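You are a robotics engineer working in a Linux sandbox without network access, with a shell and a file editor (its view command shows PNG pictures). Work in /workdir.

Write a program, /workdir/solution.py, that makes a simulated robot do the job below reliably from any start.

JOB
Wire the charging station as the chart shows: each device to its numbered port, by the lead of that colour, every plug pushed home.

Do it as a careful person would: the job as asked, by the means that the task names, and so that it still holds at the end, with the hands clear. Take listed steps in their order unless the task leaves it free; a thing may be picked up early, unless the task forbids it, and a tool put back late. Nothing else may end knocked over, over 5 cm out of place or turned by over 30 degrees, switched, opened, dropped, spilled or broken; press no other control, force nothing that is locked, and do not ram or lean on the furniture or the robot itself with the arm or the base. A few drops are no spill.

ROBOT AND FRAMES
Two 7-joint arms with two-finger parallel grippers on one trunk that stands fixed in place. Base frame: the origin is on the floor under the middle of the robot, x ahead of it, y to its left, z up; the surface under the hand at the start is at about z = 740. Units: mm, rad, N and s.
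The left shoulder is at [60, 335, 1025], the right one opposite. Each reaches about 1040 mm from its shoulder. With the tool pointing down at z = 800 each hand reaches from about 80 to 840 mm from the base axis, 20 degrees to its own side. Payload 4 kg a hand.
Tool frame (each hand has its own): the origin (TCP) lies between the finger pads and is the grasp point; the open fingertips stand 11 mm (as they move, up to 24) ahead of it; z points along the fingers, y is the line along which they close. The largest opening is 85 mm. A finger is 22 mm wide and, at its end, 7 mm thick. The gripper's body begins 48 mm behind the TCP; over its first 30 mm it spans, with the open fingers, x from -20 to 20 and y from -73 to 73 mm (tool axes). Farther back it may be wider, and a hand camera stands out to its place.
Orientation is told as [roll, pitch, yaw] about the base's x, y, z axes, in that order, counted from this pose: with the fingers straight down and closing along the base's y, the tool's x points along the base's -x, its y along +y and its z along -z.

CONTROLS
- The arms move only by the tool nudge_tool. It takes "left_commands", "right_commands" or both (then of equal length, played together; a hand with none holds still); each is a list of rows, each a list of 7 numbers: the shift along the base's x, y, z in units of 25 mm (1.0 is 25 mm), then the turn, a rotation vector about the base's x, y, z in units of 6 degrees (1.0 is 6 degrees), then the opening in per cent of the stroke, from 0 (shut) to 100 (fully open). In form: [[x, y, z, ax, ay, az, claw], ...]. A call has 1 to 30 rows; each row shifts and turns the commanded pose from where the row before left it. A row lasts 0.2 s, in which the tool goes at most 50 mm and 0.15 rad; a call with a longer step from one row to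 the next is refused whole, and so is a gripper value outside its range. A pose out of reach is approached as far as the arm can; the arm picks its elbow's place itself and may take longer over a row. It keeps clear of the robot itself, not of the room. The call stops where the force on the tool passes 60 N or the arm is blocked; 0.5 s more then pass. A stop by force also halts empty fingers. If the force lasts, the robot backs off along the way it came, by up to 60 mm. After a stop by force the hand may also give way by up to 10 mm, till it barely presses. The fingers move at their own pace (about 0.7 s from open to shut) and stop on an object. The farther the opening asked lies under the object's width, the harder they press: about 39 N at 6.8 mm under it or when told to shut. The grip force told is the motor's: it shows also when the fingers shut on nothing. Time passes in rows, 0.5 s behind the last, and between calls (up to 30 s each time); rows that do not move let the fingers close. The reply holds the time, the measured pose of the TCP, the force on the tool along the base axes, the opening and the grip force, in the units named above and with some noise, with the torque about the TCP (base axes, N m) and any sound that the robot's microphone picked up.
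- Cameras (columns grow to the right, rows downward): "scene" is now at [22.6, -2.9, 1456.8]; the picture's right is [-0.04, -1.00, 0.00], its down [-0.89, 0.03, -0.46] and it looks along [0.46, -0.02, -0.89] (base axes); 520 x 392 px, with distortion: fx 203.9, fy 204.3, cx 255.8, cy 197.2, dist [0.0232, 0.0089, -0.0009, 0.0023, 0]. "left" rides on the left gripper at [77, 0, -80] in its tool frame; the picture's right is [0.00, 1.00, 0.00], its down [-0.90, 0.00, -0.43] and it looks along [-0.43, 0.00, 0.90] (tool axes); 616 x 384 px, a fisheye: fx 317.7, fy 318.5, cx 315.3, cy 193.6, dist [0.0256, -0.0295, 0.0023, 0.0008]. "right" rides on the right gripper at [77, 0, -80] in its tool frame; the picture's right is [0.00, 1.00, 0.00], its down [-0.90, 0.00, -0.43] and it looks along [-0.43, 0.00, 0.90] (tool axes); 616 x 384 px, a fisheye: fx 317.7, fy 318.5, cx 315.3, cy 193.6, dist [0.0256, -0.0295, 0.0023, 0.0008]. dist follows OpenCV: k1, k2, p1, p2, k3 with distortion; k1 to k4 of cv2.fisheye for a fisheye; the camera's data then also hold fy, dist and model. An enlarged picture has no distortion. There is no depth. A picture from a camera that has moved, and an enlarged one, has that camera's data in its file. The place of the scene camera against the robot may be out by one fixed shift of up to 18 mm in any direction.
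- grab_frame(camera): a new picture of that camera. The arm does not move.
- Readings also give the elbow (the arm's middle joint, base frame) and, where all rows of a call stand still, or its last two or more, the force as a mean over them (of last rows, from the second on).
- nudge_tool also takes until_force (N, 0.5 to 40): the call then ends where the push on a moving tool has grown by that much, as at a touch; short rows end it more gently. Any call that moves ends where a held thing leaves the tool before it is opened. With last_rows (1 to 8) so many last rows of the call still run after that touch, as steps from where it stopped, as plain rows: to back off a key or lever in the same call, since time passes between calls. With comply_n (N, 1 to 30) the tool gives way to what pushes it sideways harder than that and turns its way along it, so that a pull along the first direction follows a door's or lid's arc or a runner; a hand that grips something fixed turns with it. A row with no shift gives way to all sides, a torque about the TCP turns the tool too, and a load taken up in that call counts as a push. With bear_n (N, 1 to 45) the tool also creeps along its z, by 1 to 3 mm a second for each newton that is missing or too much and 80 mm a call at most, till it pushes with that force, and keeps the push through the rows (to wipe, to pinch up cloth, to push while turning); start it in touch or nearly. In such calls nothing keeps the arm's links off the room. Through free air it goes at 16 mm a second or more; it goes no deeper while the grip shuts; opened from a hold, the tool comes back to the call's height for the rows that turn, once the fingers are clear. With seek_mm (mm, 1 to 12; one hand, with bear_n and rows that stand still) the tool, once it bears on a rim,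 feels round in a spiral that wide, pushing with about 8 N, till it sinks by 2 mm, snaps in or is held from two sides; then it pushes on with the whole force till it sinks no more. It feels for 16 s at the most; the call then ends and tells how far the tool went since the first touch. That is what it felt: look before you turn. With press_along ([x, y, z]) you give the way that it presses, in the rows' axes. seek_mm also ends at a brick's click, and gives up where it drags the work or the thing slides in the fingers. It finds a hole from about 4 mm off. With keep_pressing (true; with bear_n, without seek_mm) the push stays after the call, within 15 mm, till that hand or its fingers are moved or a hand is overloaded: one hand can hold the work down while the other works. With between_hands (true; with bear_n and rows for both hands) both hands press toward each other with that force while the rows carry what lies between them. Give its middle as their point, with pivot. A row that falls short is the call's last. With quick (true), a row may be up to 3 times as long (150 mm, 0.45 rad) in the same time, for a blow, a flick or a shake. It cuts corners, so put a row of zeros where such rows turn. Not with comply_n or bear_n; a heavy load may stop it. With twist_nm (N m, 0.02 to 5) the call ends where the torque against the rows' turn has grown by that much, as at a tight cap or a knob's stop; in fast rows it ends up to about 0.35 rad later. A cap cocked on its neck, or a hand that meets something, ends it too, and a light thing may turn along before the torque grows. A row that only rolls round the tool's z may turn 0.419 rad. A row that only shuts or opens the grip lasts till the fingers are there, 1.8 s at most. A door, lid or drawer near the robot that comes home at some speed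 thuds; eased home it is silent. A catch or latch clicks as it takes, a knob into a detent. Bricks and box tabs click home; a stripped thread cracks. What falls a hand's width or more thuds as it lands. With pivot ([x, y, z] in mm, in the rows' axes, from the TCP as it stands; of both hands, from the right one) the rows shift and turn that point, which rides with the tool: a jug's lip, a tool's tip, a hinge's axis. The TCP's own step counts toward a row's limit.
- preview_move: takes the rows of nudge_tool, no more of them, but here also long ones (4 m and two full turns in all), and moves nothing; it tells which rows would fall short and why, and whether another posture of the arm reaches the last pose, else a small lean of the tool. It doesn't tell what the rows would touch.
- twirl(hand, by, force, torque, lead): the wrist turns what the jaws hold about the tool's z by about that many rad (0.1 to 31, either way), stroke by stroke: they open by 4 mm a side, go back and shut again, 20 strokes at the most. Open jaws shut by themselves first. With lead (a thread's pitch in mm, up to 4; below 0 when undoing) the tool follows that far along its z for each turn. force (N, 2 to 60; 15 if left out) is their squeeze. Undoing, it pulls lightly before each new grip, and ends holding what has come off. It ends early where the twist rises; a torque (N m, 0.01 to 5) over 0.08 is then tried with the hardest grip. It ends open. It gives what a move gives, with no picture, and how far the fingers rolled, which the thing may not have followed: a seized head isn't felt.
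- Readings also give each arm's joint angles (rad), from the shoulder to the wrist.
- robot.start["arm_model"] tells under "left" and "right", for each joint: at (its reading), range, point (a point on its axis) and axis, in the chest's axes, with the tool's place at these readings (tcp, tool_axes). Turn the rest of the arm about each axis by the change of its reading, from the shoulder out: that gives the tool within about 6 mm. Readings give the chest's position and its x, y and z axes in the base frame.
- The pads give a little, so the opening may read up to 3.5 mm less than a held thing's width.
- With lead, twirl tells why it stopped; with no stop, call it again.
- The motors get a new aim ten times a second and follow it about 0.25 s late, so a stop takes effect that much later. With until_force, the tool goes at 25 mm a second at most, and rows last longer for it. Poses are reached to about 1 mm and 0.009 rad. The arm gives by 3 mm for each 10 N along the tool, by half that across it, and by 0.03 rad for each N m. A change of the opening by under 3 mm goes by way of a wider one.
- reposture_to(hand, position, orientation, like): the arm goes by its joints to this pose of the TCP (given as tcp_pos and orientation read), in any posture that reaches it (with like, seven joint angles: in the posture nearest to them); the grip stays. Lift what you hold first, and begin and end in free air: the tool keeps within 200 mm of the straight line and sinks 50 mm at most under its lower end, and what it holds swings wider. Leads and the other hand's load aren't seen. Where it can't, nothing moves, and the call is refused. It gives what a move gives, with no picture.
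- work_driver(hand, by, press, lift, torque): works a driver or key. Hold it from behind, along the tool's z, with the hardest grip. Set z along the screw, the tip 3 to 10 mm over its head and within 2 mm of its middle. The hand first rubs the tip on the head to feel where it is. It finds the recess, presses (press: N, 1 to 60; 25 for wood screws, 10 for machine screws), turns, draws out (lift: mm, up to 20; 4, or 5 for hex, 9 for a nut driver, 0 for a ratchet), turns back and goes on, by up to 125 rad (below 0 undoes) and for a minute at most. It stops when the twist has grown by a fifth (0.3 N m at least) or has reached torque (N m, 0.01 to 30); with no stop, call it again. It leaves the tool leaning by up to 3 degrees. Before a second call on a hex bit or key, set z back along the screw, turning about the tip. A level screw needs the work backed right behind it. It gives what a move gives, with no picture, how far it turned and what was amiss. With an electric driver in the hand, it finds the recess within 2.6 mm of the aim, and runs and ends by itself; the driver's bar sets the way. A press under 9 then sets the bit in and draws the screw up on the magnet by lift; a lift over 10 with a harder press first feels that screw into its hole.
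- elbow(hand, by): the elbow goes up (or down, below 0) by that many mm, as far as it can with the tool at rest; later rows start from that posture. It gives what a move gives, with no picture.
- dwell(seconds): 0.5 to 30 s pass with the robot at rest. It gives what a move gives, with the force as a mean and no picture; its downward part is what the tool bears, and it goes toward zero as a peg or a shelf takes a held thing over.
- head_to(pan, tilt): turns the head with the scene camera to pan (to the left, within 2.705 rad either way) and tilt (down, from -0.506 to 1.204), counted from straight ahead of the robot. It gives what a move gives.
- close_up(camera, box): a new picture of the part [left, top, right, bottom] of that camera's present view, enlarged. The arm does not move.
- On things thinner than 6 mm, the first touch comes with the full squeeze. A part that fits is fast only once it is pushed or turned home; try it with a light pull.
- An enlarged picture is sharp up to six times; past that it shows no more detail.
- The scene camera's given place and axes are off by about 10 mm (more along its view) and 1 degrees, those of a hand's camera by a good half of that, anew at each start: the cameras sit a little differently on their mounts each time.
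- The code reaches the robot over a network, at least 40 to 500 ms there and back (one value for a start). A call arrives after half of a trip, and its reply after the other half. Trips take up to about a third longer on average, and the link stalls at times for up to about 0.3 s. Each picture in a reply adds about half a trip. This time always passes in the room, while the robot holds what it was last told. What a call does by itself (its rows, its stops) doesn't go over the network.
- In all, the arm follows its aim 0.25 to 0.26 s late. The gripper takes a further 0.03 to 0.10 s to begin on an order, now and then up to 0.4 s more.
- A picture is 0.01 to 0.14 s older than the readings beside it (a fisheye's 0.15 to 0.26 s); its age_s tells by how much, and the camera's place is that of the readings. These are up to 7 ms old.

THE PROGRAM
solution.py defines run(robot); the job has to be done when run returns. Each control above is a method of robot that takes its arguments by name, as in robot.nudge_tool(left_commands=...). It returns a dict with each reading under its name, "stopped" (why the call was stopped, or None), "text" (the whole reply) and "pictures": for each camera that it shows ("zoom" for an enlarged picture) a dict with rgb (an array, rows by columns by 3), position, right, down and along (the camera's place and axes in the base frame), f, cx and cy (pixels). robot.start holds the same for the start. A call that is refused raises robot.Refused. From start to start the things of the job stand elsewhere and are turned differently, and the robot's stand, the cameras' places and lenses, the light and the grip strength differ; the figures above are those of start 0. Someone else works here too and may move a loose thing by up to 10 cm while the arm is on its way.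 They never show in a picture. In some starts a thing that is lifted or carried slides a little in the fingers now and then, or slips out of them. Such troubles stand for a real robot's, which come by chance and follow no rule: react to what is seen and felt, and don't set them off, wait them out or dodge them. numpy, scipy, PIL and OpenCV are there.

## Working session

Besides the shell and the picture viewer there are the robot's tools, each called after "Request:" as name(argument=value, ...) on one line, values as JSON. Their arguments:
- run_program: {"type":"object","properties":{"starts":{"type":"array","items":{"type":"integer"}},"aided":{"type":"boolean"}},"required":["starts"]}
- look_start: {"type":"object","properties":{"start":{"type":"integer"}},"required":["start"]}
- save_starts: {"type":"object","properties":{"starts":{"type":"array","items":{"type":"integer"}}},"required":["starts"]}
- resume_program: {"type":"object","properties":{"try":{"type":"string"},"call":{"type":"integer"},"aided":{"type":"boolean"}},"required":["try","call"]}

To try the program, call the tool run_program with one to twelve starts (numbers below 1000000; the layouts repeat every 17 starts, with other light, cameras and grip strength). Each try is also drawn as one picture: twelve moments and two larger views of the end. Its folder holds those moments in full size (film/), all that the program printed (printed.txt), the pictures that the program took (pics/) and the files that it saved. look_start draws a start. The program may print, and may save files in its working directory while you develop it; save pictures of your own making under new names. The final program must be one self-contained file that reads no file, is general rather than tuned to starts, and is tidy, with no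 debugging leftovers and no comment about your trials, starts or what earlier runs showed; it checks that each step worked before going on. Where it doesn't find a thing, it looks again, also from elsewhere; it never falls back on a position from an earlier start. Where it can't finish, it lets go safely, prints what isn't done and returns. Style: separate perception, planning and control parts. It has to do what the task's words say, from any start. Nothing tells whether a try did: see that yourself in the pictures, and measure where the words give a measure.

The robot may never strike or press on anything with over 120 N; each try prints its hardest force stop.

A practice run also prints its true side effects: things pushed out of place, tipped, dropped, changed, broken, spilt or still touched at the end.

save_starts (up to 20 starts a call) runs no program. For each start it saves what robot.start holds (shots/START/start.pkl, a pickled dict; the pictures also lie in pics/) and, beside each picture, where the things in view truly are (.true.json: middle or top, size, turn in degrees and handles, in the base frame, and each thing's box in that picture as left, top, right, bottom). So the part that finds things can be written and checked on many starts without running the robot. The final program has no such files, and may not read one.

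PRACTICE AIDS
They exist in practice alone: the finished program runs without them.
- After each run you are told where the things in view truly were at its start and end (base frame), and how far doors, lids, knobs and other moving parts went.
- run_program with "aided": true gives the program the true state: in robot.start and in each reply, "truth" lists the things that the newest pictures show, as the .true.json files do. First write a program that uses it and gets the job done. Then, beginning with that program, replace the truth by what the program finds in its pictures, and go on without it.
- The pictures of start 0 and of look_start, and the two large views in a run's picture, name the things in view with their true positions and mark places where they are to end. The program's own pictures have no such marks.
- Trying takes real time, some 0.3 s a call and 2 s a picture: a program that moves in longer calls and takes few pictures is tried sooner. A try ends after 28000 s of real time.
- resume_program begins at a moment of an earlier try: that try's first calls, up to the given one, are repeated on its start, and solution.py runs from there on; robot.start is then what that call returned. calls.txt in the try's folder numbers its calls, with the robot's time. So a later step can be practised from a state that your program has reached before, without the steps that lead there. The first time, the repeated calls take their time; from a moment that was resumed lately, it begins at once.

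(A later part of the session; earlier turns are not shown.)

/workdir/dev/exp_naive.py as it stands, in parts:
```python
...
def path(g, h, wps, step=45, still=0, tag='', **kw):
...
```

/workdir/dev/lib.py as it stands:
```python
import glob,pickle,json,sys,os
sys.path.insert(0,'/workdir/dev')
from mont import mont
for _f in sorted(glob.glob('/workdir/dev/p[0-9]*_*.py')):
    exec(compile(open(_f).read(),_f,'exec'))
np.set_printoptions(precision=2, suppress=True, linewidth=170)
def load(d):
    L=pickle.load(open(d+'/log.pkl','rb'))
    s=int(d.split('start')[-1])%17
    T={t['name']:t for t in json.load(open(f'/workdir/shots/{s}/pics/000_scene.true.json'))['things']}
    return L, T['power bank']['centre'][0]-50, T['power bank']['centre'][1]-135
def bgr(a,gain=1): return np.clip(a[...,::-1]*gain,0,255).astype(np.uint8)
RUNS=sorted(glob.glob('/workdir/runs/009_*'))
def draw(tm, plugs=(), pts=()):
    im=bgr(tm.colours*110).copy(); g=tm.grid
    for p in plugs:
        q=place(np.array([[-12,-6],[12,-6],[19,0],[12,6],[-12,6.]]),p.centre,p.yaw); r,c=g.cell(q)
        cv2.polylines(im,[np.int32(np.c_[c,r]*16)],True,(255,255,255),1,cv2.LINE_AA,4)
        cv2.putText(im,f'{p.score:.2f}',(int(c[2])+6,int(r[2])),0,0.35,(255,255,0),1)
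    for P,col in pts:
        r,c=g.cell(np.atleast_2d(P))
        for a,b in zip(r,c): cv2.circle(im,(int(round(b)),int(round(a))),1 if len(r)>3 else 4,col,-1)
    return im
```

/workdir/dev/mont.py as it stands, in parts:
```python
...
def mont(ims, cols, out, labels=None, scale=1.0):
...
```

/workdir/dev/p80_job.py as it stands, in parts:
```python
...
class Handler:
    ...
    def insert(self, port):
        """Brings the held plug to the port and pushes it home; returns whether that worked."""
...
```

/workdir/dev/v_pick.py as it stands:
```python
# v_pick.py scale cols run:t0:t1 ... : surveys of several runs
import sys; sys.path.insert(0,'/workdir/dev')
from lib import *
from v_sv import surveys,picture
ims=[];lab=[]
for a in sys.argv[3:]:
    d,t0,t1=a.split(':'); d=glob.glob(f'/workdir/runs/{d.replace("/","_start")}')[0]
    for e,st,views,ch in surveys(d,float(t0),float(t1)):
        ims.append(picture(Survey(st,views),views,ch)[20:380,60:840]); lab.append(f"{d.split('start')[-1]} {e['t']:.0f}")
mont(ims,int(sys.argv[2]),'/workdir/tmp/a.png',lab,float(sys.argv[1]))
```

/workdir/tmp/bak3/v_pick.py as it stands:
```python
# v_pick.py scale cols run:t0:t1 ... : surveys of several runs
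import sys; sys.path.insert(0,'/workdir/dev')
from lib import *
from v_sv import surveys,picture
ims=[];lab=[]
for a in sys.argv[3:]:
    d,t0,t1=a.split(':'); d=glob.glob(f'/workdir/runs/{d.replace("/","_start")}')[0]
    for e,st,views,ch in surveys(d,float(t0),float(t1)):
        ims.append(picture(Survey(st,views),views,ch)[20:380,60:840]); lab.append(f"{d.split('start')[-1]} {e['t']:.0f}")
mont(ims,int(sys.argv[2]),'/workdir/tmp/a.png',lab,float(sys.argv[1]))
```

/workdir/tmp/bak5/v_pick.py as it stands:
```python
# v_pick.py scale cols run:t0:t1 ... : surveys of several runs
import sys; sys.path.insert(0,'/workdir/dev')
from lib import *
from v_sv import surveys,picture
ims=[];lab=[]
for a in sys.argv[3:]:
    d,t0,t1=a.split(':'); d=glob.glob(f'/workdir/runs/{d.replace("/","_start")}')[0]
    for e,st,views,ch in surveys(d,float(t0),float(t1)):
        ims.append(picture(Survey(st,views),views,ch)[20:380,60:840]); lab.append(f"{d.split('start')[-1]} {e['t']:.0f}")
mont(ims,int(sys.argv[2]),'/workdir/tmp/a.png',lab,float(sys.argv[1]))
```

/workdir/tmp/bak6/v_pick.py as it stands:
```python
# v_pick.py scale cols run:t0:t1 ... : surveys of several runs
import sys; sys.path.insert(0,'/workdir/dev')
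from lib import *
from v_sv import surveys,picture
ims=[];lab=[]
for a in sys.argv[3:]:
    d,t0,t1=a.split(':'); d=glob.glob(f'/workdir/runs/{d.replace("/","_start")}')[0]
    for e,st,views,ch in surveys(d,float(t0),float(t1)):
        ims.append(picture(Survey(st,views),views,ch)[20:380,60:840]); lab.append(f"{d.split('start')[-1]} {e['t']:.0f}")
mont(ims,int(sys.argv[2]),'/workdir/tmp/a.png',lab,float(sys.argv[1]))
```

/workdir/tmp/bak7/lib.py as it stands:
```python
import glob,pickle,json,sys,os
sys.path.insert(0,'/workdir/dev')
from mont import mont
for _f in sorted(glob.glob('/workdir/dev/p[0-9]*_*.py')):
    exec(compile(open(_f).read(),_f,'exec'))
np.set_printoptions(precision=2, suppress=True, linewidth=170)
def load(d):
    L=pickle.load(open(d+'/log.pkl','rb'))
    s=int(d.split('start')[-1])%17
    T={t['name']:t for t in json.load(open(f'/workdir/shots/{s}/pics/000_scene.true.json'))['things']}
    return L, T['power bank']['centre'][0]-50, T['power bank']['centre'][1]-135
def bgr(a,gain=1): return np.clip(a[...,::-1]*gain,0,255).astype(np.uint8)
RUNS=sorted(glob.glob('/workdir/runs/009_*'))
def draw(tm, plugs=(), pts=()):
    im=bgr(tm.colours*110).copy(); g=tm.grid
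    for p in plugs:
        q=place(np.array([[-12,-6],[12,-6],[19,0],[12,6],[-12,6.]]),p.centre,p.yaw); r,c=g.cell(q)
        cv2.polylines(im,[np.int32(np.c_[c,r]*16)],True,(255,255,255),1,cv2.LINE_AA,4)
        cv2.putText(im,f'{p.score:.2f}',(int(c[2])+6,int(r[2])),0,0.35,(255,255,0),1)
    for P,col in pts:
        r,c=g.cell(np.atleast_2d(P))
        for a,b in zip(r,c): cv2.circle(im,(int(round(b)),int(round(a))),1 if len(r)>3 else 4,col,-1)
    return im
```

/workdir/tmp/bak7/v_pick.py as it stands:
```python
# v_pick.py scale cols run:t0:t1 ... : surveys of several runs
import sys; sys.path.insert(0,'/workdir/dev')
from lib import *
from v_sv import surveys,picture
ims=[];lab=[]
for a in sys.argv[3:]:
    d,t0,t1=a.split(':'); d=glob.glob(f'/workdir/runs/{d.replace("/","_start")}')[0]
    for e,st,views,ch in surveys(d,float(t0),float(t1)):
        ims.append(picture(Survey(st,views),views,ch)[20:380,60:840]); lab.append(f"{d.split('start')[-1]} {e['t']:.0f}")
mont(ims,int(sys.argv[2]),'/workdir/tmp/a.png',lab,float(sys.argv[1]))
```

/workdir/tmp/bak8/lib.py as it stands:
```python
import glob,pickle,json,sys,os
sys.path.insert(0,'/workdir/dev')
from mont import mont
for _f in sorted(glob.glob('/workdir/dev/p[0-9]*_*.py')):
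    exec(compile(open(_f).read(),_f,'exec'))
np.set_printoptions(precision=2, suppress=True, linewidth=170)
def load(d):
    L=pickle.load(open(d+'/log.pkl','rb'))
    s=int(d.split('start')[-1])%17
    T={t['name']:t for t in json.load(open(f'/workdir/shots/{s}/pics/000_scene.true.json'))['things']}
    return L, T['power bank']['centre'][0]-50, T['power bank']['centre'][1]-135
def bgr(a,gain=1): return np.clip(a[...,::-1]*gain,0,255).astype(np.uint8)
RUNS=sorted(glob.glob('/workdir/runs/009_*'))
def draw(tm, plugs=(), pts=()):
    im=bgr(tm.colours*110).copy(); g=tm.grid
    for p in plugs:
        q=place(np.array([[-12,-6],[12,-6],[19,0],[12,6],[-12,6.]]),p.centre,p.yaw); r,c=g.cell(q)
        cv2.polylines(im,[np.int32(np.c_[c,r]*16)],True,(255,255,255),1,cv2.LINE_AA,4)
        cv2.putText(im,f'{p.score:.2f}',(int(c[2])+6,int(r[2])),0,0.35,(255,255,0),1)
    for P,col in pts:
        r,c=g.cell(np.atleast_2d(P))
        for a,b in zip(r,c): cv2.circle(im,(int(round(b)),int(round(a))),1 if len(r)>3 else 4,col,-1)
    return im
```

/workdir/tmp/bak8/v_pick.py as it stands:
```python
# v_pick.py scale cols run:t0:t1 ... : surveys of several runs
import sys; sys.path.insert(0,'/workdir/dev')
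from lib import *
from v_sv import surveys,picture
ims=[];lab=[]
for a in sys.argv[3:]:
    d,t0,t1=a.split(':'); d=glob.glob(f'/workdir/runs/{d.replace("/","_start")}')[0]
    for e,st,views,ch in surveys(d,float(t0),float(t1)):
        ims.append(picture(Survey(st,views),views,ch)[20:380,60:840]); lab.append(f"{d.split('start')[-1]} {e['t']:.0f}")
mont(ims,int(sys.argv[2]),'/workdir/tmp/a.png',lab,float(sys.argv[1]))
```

```bash
cd /workdir && python3 dev/v_pick.py 0.62 3 044/7:430:470 044/7:560:670 044/7:920:1170 && awk '$1>=1045 && $1<=1125' runs/044_start7/log.txt | cut -c1-170
```

```text
1045.1    #635 l [320.5, 542.3, 989.0] [0.0, -0.003, 0.6] F [0.1, 0.1, 1.1] w 46.4  
1045.1 take_survey #637 RB.RGYYG b[-85  65]18
1045.1 choose left blue [-88  64] reach 3.5 open 18.0 -> the charger's port 1 turn 0.0
1050.1    #639 l [444.2, 72.1, 857.7] [-0.004, -0.007, 0.328] F [0.1, 0.3, 0.5] w 18.4  
1050.1 check_grip [-2.84  0.03  0.  ] -0.05 open 24.0
1051.8    #641 l [397.8, 55.9, 802.2] [0.0, -0.007, 0.279] F [-0.2, 0.2, -0.1] w 24.4  
1053.6    #642 l [396.5, 56.2, 773.6] [0.0, -0.007, 0.281] F [-0.7, -0.7, 0.5] w 24.4 3 
1056.0    #643 l [398.1, 55.6, 764.1] [0.0, -0.007, 0.281] F [0.0, 0.0, 1.1] w 24.4 3 stopped in row 9 (left hand): FORCE
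1056.7    #644 l [396.8, 55.4, 765.6] [0.002, 0.002, 0.272] F [0.2, -0.6, 0.2] w 24.4  
1058.3    #645 l [396.9, 55.4, 765.6] [0.002, 0.002, 0.272] F [-1.4, -0.7, -0.2] w 8.0  
1064.5    #647 l [395.8, 79.8, 772.4] [-0.005, 0.0, -0.4] F [0.7, -0.1, 0.8] w 8.0 5.0 
1066.7    #649 l [390.2, 65.6, 785.1] [0.798, 0.004, -0.403] F [0.7, 0.3, -0.6] w 8.0  
1067.9    #650 l [389.8, 65.6, 774.6] [0.796, 0.004, -0.405] F [0.1, 0.5, 0.0] w 8.0 3 
1070.6    #651 l [390.3, 65.1, 763.2] [0.796, 0.004, -0.405] F [0.0, 0.2, -0.4] w 8.0 3 stopped in row 10 (left hand): FORCE
1071.4    #652 l [391.2, 65.2, 767.1] [0.794, 0.004, -0.403] F [1.2, 0.0, 0.1] w 8.0  
1072.8    #653 l [391.3, 65.4, 767.6] [0.796, 0.003, -0.403] F [0.8, 1.0, 1.5] w 18.3  
1074.3    #654 l [384.5, 52.7, 779.7] [0.794, 0.003, -0.405] F [-0.5, -0.4, -0.1] w 18.3 5.0 
1075.9    #655 l [384.6, 51.9, 802.4] [0.794, 0.003, -0.405] F [-0.2, 0.1, 0.7] w 18.3 3 
1077.5    #656 l [384.6, 51.8, 802.4] [0.794, 0.003, -0.405] F [0.3, -0.1, -0.3] w 46.5  
1079.6    #657 l [383.8, 53.1, 859.9] [-0.002, 0.002, -0.403] F [0.0, 0.0, 0.1] w 46.5  
1083.6    #658 l [320.0, 539.7, 988.4] [0.0, 0.007, 0.602] F [-0.3, 0.3, -0.2] w 46.5  
1083.6 take_survey #660 RB.RGYYG b[-85  93]-7
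1083.6 choose left blue [-89  93] reach 3.5 open 24.0 -> the charger's port 1 turn 0.0
1088.5    #662 l [447.4, 78.7, 859.4] [0.004, 0.0, -0.126] F [0.0, 0.6, -0.3] w 24.4  
1088.5 check_grip [-2.59 -0.26  0.  ] 0.00 open 24.0
1090.3    #664 l [396.3, 82.5, 802.1] [0.004, 0.0, -0.126] F [-0.1, 0.3, -0.6] w 24.4  
1092.0    #665 l [399.3, 84.4, 774.6] [0.004, 0.0, -0.126] F [-0.9, 0.1, -0.6] w 24.4 3 
1094.5    #666 l [398.5, 83.8, 763.8] [0.004, 0.0, -0.126] F [-0.2, 0.3, 1.2] w 24.4 3 stopped in row 9 (left hand): FORCE
1095.3    #667 l [397.5, 84.2, 765.1] [-0.005, -0.002, -0.134] F [0.4, -0.2, 0.2] w 24.4  
1096.8    #668 l [397.5, 84.2, 765.1] [-0.005, -0.002, -0.134] F [0.0, -0.4, -0.2] w 8.2  
1105.3    #670 l [339.6, 16.4, 773.0] [0.0, 0.002, -0.402] F [0.2, -0.5, -0.7] w 8.2 5.0 
1107.6    #672 l [346.0, 30.7, 786.1] [-0.805, 0.0, -0.4] F [0.0, 0.1, -1.0] w 8.2  
1108.8    #673 l [346.3, 30.9, 774.5] [-0.803, 0.0, -0.4] F [0.4, -0.4, 0.2] w 8.2 3 
1111.3    #674 l [346.1, 29.4, 763.2] [-0.803, 0.002, -0.4] F [0.1, 0.4, 0.7] w 8.2 3 stopped in row 9 (left hand): FORCE
1112.0    #675 l [346.4, 29.9, 767.8] [-0.801, 0.002, -0.4] F [-0.2, 0.1, 0.3] w 8.2  
1113.4    #676 l [346.5, 30.0, 768.0] [-0.803, 0.002, -0.4] F [-0.1, -0.6, 0.8] w 18.3  
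1114.8    #677 l [352.0, 44.2, 782.0] [-0.801, 0.0, -0.4] F [0.6, 0.2, -0.3] w 18.3 5.0 
1116.4    #678 l [351.6, 42.9, 804.1] [-0.801, 0.0, -0.4] F [0.9, 0.7, 0.5] w 18.3 3 
1117.8    #679 l [351.6, 42.9, 804.1] [-0.801, 0.0, -0.4] F [0.6, -0.8, 0.6] w 46.6  
1119.8    #680 l [351.9, 42.1, 861.3] [-0.002, 0.0, -0.399] F [-0.9, -0.5, -0.1] w 46.6  
1123.1    #681 l [318.8, 541.6, 991.2] [0.002, 0.003, 0.595] F [0.3, -0.4, -0.2] w 46.6  
1123.1 take_survey #683 RB.RGYYG b[-137   20]-27
1123.1 choose left blue [-140   21] reach 3.5 open 24.0 -> the charger's port 1 turn 0.0
```

View /workdir/tmp/a.png

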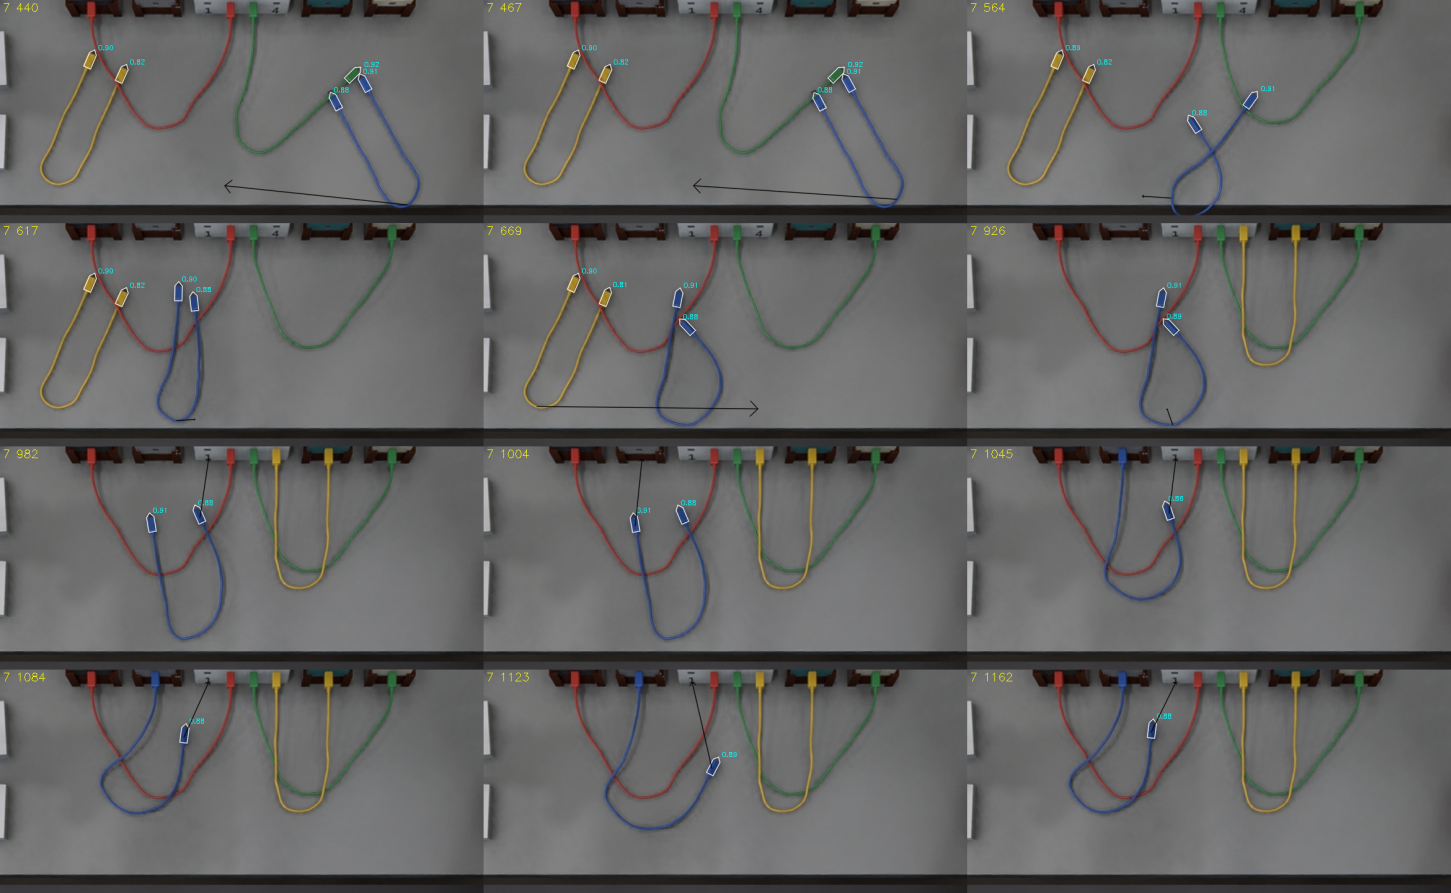

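```bash
cd /workdir && awk '$1>=439 && $1<=670' runs/044_start7/log.txt | grep -v "preview" | awk '$1<523 || $1>563' | cut -c1-165
```

```text
 439.6    #252 r [319.6, -538.3, 989.5] [0.008, -0.006, -0.597] F [0.4, -0.7, 0.8] w 46.5  
 439.6 take_survey #254 R..RG... y[-77 245]-23 y[-100  194]-24 g[-101 -177]-45 b[-115 -198]28 b[-145 -151]27
 439.6 choose left blue [-310 -267] reach 223.0 open 14.0 -> ([-279, 27], 0.45) LIFT turn 3.1
 447.2    #258 l [155.7, -238.1, 863.1] [0.006, 0.002, 2.075] F [-0.3, 0.1, -0.8] w 13.3  
 447.2 check_grip [0.65 0.37 0.  ] 0.00 open 22.0
 448.9    #260 l [178.7, -278.5, 806.1] [0.005, 0.002, 2.074] F [0.3, 0.2, -0.2] w 21.3  
 450.9    #261 l [181.2, -277.7, 775.1] [0.005, 0.002, 2.075] F [0.5, 0.2, -0.4] w 21.3 3 
 453.9    #262 l [180.7, -278.2, 767.8] [0.005, 0.004, 2.075] F [-0.9, 0.4, -0.5] w 21.3 3 
 454.7    #263 l [181.0, -277.7, 779.7] [0.005, 0.002, 2.075] F [-0.2, -0.5, 0.2] w 21.3  
 456.3    #264 l [181.1, -277.8, 779.7] [0.005, 0.002, 2.075] F [0.9, 0.2, 0.4] w 0.0  
 457.6    #265 l [181.1, -277.9, 779.8] [0.005, 0.002, 2.075] F [-0.6, 0.6, 0.3] w 22.2  
 457.6 PRINT Setback: the fingers did not close on the blue lead alone.
 459.2    #266 l [180.0, -278.6, 803.2] [0.005, 0.004, 2.074] F [-0.1, -0.1, 0.0] w 22.2 3 
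 460.8    #267 l [180.0, -278.6, 803.2] [0.005, 0.003, 2.075] F [0.5, 0.0, 0.3] w 46.3  
 462.0    #268 l [180.7, -277.6, 873.9] [0.005, 0.003, 2.074] F [0.6, 0.3, 0.2] w 46.3  
 467.1    #269 l [321.8, 541.1, 1001.7] [-0.007, 0.007, 0.599] F [0.1, 0.2, -0.3] w 46.3  
 467.1 take_survey #271 R..RG... y[-77 245]-23 y[-100  194]-24 g[-101 -177]-45 b[-115 -198]28 b[-145 -151]27
 467.1 choose left blue [-301 -276] reach 211.0 open 14.0 -> ([-279, 52], 0.3) LIFT turn 0.0
 474.5    #276 l [227.9, -314.8, 872.7] [0.0, 0.002, -0.623] F [0.0, -0.8, 0.3] w 13.9  
 474.5 check_grip [0.15 0.5  0.  ] 0.00 open 22.0
 476.2    #278 l [188.0, -288.2, 815.5] [0.0, 0.002, -0.623] F [-0.3, 1.1, -0.2] w 21.9  
 478.6    #279 l [187.9, -284.0, 773.9] [0.0, 0.002, -0.623] F [-0.3, -0.1, -0.2] w 21.9 3 
 481.0    #280 l [188.3, -284.7, 764.0] [0.0, 0.002, -0.623] F [-0.2, 0.0, 0.4] w 21.9 3 stopped in row 9 (left hand): FORCE
 481.8    #281 l [187.1, -285.9, 765.1] [0.0, 0.002, -0.623] F [0.2, 0.6, -1.2] w 21.9  
 483.4    #282 l [187.2, -285.9, 765.1] [0.0, 0.002, -0.623] F [-0.1, -0.7, 0.6] w 2.9  
 495.7    #283 l [280.6, -231.7, 1032.3] [0.0, 0.002, -0.623] F [-0.6, -0.7, 0.1] w 2.9 5.0 
 498.7    #284 l [307.0, 27.6, 1032.6] [0.007, 0.005, -0.73] F [-0.1, 0.1, -0.9] w 2.9  
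 499.5    #285 l [312.2, 30.4, 1030.6] [0.012, -0.002, -0.719] F [0.1, 0.2, -0.2] w 2.9  
 503.4    #286 l [217.5, 33.6, 774.1] [0.005, 0.002, -0.754] F [-0.5, 0.5, -0.6] w 2.3  
 505.6    #287 l [216.2, 33.0, 765.0] [0.005, 0.002, -0.754] F [0.4, 1.0, 0.9] w 2.3 3 stopped in row 8 (left hand): FORCE
 507.0    #288 l [216.2, 33.0, 765.0] [0.005, 0.002, -0.754] F [0.6, -0.1, 0.6] w 14.3  
 508.6    #289 l [216.3, 33.3, 788.1] [0.005, 0.0, -0.754] F [0.4, -0.7, -0.8] w 14.3 3 
 510.2    #290 l [216.4, 33.3, 788.1] [0.005, 0.0, -0.754] F [-0.7, -0.5, 0.0] w 46.5  
 511.5    #291 l [215.8, 34.1, 859.3] [-0.002, 0.002, -0.756] F [-0.3, -0.1, 0.3] w 46.5  
 512.9    #292 l [250.3, 0.9, 859.5] [-0.002, 0.004, -0.756] F [0.3, 1.0, -1.0] w 46.5  
 514.3    #294 l [250.2, 1.0, 859.6] [-0.002, 0.004, -0.756] F [-0.5, 0.4, 0.3] w 46.5  
 515.1    #295 l [250.2, 1.0, 859.5] [-0.002, 0.004, -0.756] F [0.6, -0.3, -0.6] w 46.5  
 519.4    #296 l [285.1, 279.1, 927.6] [0.0, 0.0, -0.051] F [0.0, -0.3, 0.2] w 46.5  
 522.6    reposture left None
 522.6 take_survey #299 R..RG... y[-77 245]-23 y[-100  194]-24 g[-100 -177]-48 b[-128  -27]-22 b[-182   24]34
 522.6 choose right green [-102 -174] reach 3.5 open 24.0 -> device 4 from the left turn 0.0
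 564.5    #321 r [320.4, -539.3, 992.2] [0.009, -0.007, -0.6] F [0.9, -0.5, 0.9] w 46.6  
 564.5 take_survey #323 R..RG..G y[-77 245]-23 y[-100  194]-24 b[-142  -66]-35 b[-181   23]32
 564.5 choose left blue [-299   60] reach 207.0 open 14.0 -> ([-296, 107], -0.3) LIFT turn 0.0
 571.9    #349 l [234.6, 51.0, 861.0] [0.004, 0.0, -0.028] F [0.5, -0.3, -0.2] w 13.3  
 571.9 check_grip [-0.05 -0.02  0.  ] 0.00 open 22.0
 573.6    #351 l [189.2, 51.9, 803.4] [0.005, 0.0, -0.026] F [0.1, -0.2, 0.2] w 21.5  
 575.4    #352 l [190.4, 50.7, 773.8] [0.005, 0.002, -0.026] F [-0.5, -0.2, 0.5] w 21.5 3 
 577.7    #353 l [190.8, 50.0, 764.0] [0.004, 0.0, -0.026] F [0.6, -0.5, -0.2] w 21.5 3 stopped in row 9 (left hand): FORCE
 578.5    #354 l [189.6, 50.9, 765.0] [0.004, 0.0, -0.026] F [-0.2, 0.5, -0.7] w 21.5  
 580.0    #355 l [189.7, 50.7, 764.8] [-0.002, 0.0, -0.026] F [-0.1, -0.4, -0.2] w 3.0  
 592.3    #356 l [240.2, -38.2, 1035.5] [-0.002, 0.0, -0.026] F [1.4, -0.4, -1.0] w 3.0 5.0 
 596.1    #357 l [453.2, 33.1, 1034.9] [0.0, 0.0, 0.59] F [0.9, 0.8, 0.4] w 3.0  
 602.3    #358 l [203.8, 108.4, 772.9] [0.0, 0.0, 0.59] F [-0.1, -0.5, -0.1] w 3.0  
 604.5    #359 l [204.3, 109.2, 764.6] [-0.002, 0.0, 0.59] F [0.2, -0.1, 2.7] w 3.0 3 stopped in row 8 (left hand): FORCE
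 605.9    #360 l [204.3, 109.3, 764.6] [0.0, 0.0, 0.59] F [1.0, 0.4, 0.7] w 14.8  
 607.5    #361 l [203.8, 108.9, 787.2] [-0.002, 0.0, 0.59] F [-0.3, -0.7, 0.0] w 14.8 3 
 609.1    #362 l [203.9, 108.8, 787.2] [-0.002, 0.0, 0.59] F [-1.0, 0.2, -0.6] w 45.6  
 610.3    #363 l [203.5, 109.4, 859.3] [-0.004, -0.002, 0.59] F [-0.3, 0.2, 0.4] w 45.6  
 611.7    #364 l [241.3, 135.3, 859.3] [-0.002, 0.0, 0.59] F [-0.6, -0.6, 0.4] w 45.6  
 613.1    #366 l [241.2, 135.3, 859.4] [-0.002, 0.0, 0.59] F [0.5, 0.5, -0.5] w 45.6  
 613.9    #367 l [241.2, 135.3, 859.3] [-0.002, 0.0, 0.59] F [-0.3, -0.7, -1.0] w 45.6  
 617.1    #368 l [320.3, 539.7, 990.1] [-0.003, 0.0, 0.597] F [0.4, 0.1, -0.5] w 45.6  
 617.1 take_survey #370 R..RG..G y[-77 245]-23 y[-100  194]-24 b[-92 102]-1 b[-108   77]6
 617.1 choose right blue [-298  105] reach 227.0 open 14.0 -> ([-296, 76], -0.15) LIFT turn 0.0
 623.8    #375 r [194.9, 143.0, 864.5] [0.002, -0.009, 1.52] F [-0.1, -0.5, -0.3] w 14.4  
 623.8 check_grip [0.06 0.18 0.  ] 0.00 open 22.0
 625.4    #377 r [192.0, 94.8, 806.6] [0.002, -0.009, 1.518] F [-0.2, 0.1, -0.2] w 22.4  
 627.4    #378 r [191.1, 96.7, 773.0] [0.003, -0.007, 1.52] F [0.2, -0.2, -0.3] w 22.4 3 
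 629.6    #379 r [191.9, 97.3, 764.2] [0.002, -0.009, 1.52] F [-0.7, 0.7, 0.4] w 22.4 3 stopped in row 8 (right hand): FORCE
 630.4    #380 r [190.8, 95.0, 764.1] [0.002, 0.0, 1.52] F [0.5, -0.7, -0.5] w 22.4  
 632.0    #381 r [190.7, 95.0, 764.1] [0.002, 0.0, 1.52] F [0.9, -0.3, 0.5] w 2.7  
 643.8    #382 r [300.6, 86.1, 1019.7] [0.002, 0.0, 1.518] F [0.9, 0.8, 0.3] w 2.7 5.0 
 647.1    #383 r [449.5, 25.9, 1019.6] [0.002, 0.005, 1.456] F [0.2, 0.2, -0.5] w 2.7  
 653.0    #384 r [192.7, 65.6, 772.6] [0.004, 0.005, 1.457] F [0.3, 0.0, 0.6] w 2.7  
 655.4    #385 r [192.9, 65.1, 764.3] [0.004, 0.005, 1.456] F [0.0, -0.9, 1.6] w 2.7 3 stopped in row 9 (right hand): FORCE
 656.8    #386 r [193.0, 65.1, 764.3] [0.002, 0.005, 1.456] F [-0.4, -0.2, -0.2] w 14.5  
 658.4    #387 r [193.6, 65.6, 786.6] [0.002, 0.005, 1.456] F [-0.3, -0.2, 0.7] w 14.5 3 
 660.0    #388 r [193.6, 65.6, 786.5] [0.002, 0.005, 1.456] F [0.4, 0.7, 0.0] w 45.8  
 661.1    #389 r [193.4, 66.3, 859.2] [0.0, -0.003, 1.456] F [-0.9, 0.1, -1.0] w 45.8  
 662.5    #390 r [198.3, 111.4, 858.5] [0.0, -0.002, 1.456] F [-0.9, 0.7, -0.2] w 45.8  
 663.9    #392 r [198.3, 111.3, 858.5] [0.0, -0.002, 1.456] F [-1.0, -0.7, 0.3] w 45.8  
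 664.7    #393 r [198.3, 111.3, 858.5] [0.0, -0.002, 1.456] F [0.5, 0.2, 0.2] w 45.8  
 668.7    #394 r [320.0, -538.1, 990.3] [0.0, 0.0, -0.604] F [0.2, 0.1, 0.1] w 45.8  
 668.7 take_survey #396 R..RG..G y[-77 245]-23 y[-100  194]-21 b[-102   77]-11 b[-147   61]43
 668.7 choose right yellow [-275  304] reach 223.0 open 14.0 -> ([-279, -52], -0.3) LIFT turn 3.1
```

```bash
cd /workdir && python3 - <<'P'
import sys; sys.path.insert(0,'dev')
from lib import *
L=pickle.load(open('runs/044_start7/log.pkl','rb'))
P=[e for e in L if e['kind']=='pic' and e['cam']!='scene' and (439<e['t']<523 or 563<e['t']<670 or 926<e['t']<1060)]
mont([bgr(e['pic']['rgb'],1.3) for e in P],5,'tmp/a.png',[f"{e['t']:.0f}" for e in P],0.48)
P
python3 dev/v_pick.py 1.0 2 044/7:520:525 044/7:615:620 && cp tmp/a.png tmp/b.png && python3 - <<'P'
import sys; sys.path.insert(0,'/workdir/dev')
from lib import *
L=pickle.load(open('/workdir/runs/044_start7/log.pkl','rb'))
P=[e for e in L if e['kind']=='pic' and e['cam']!='scene' and (439<e['t']<523 or 563<e['t']<670 or 926<e['t']<1060)]
mont([bgr(e['pic']['rgb'],1.3) for e in P],5,'/workdir/tmp/a.png',[f"{e['t']:.0f}" for e in P],0.48)
P
```

```text
(no output)
```

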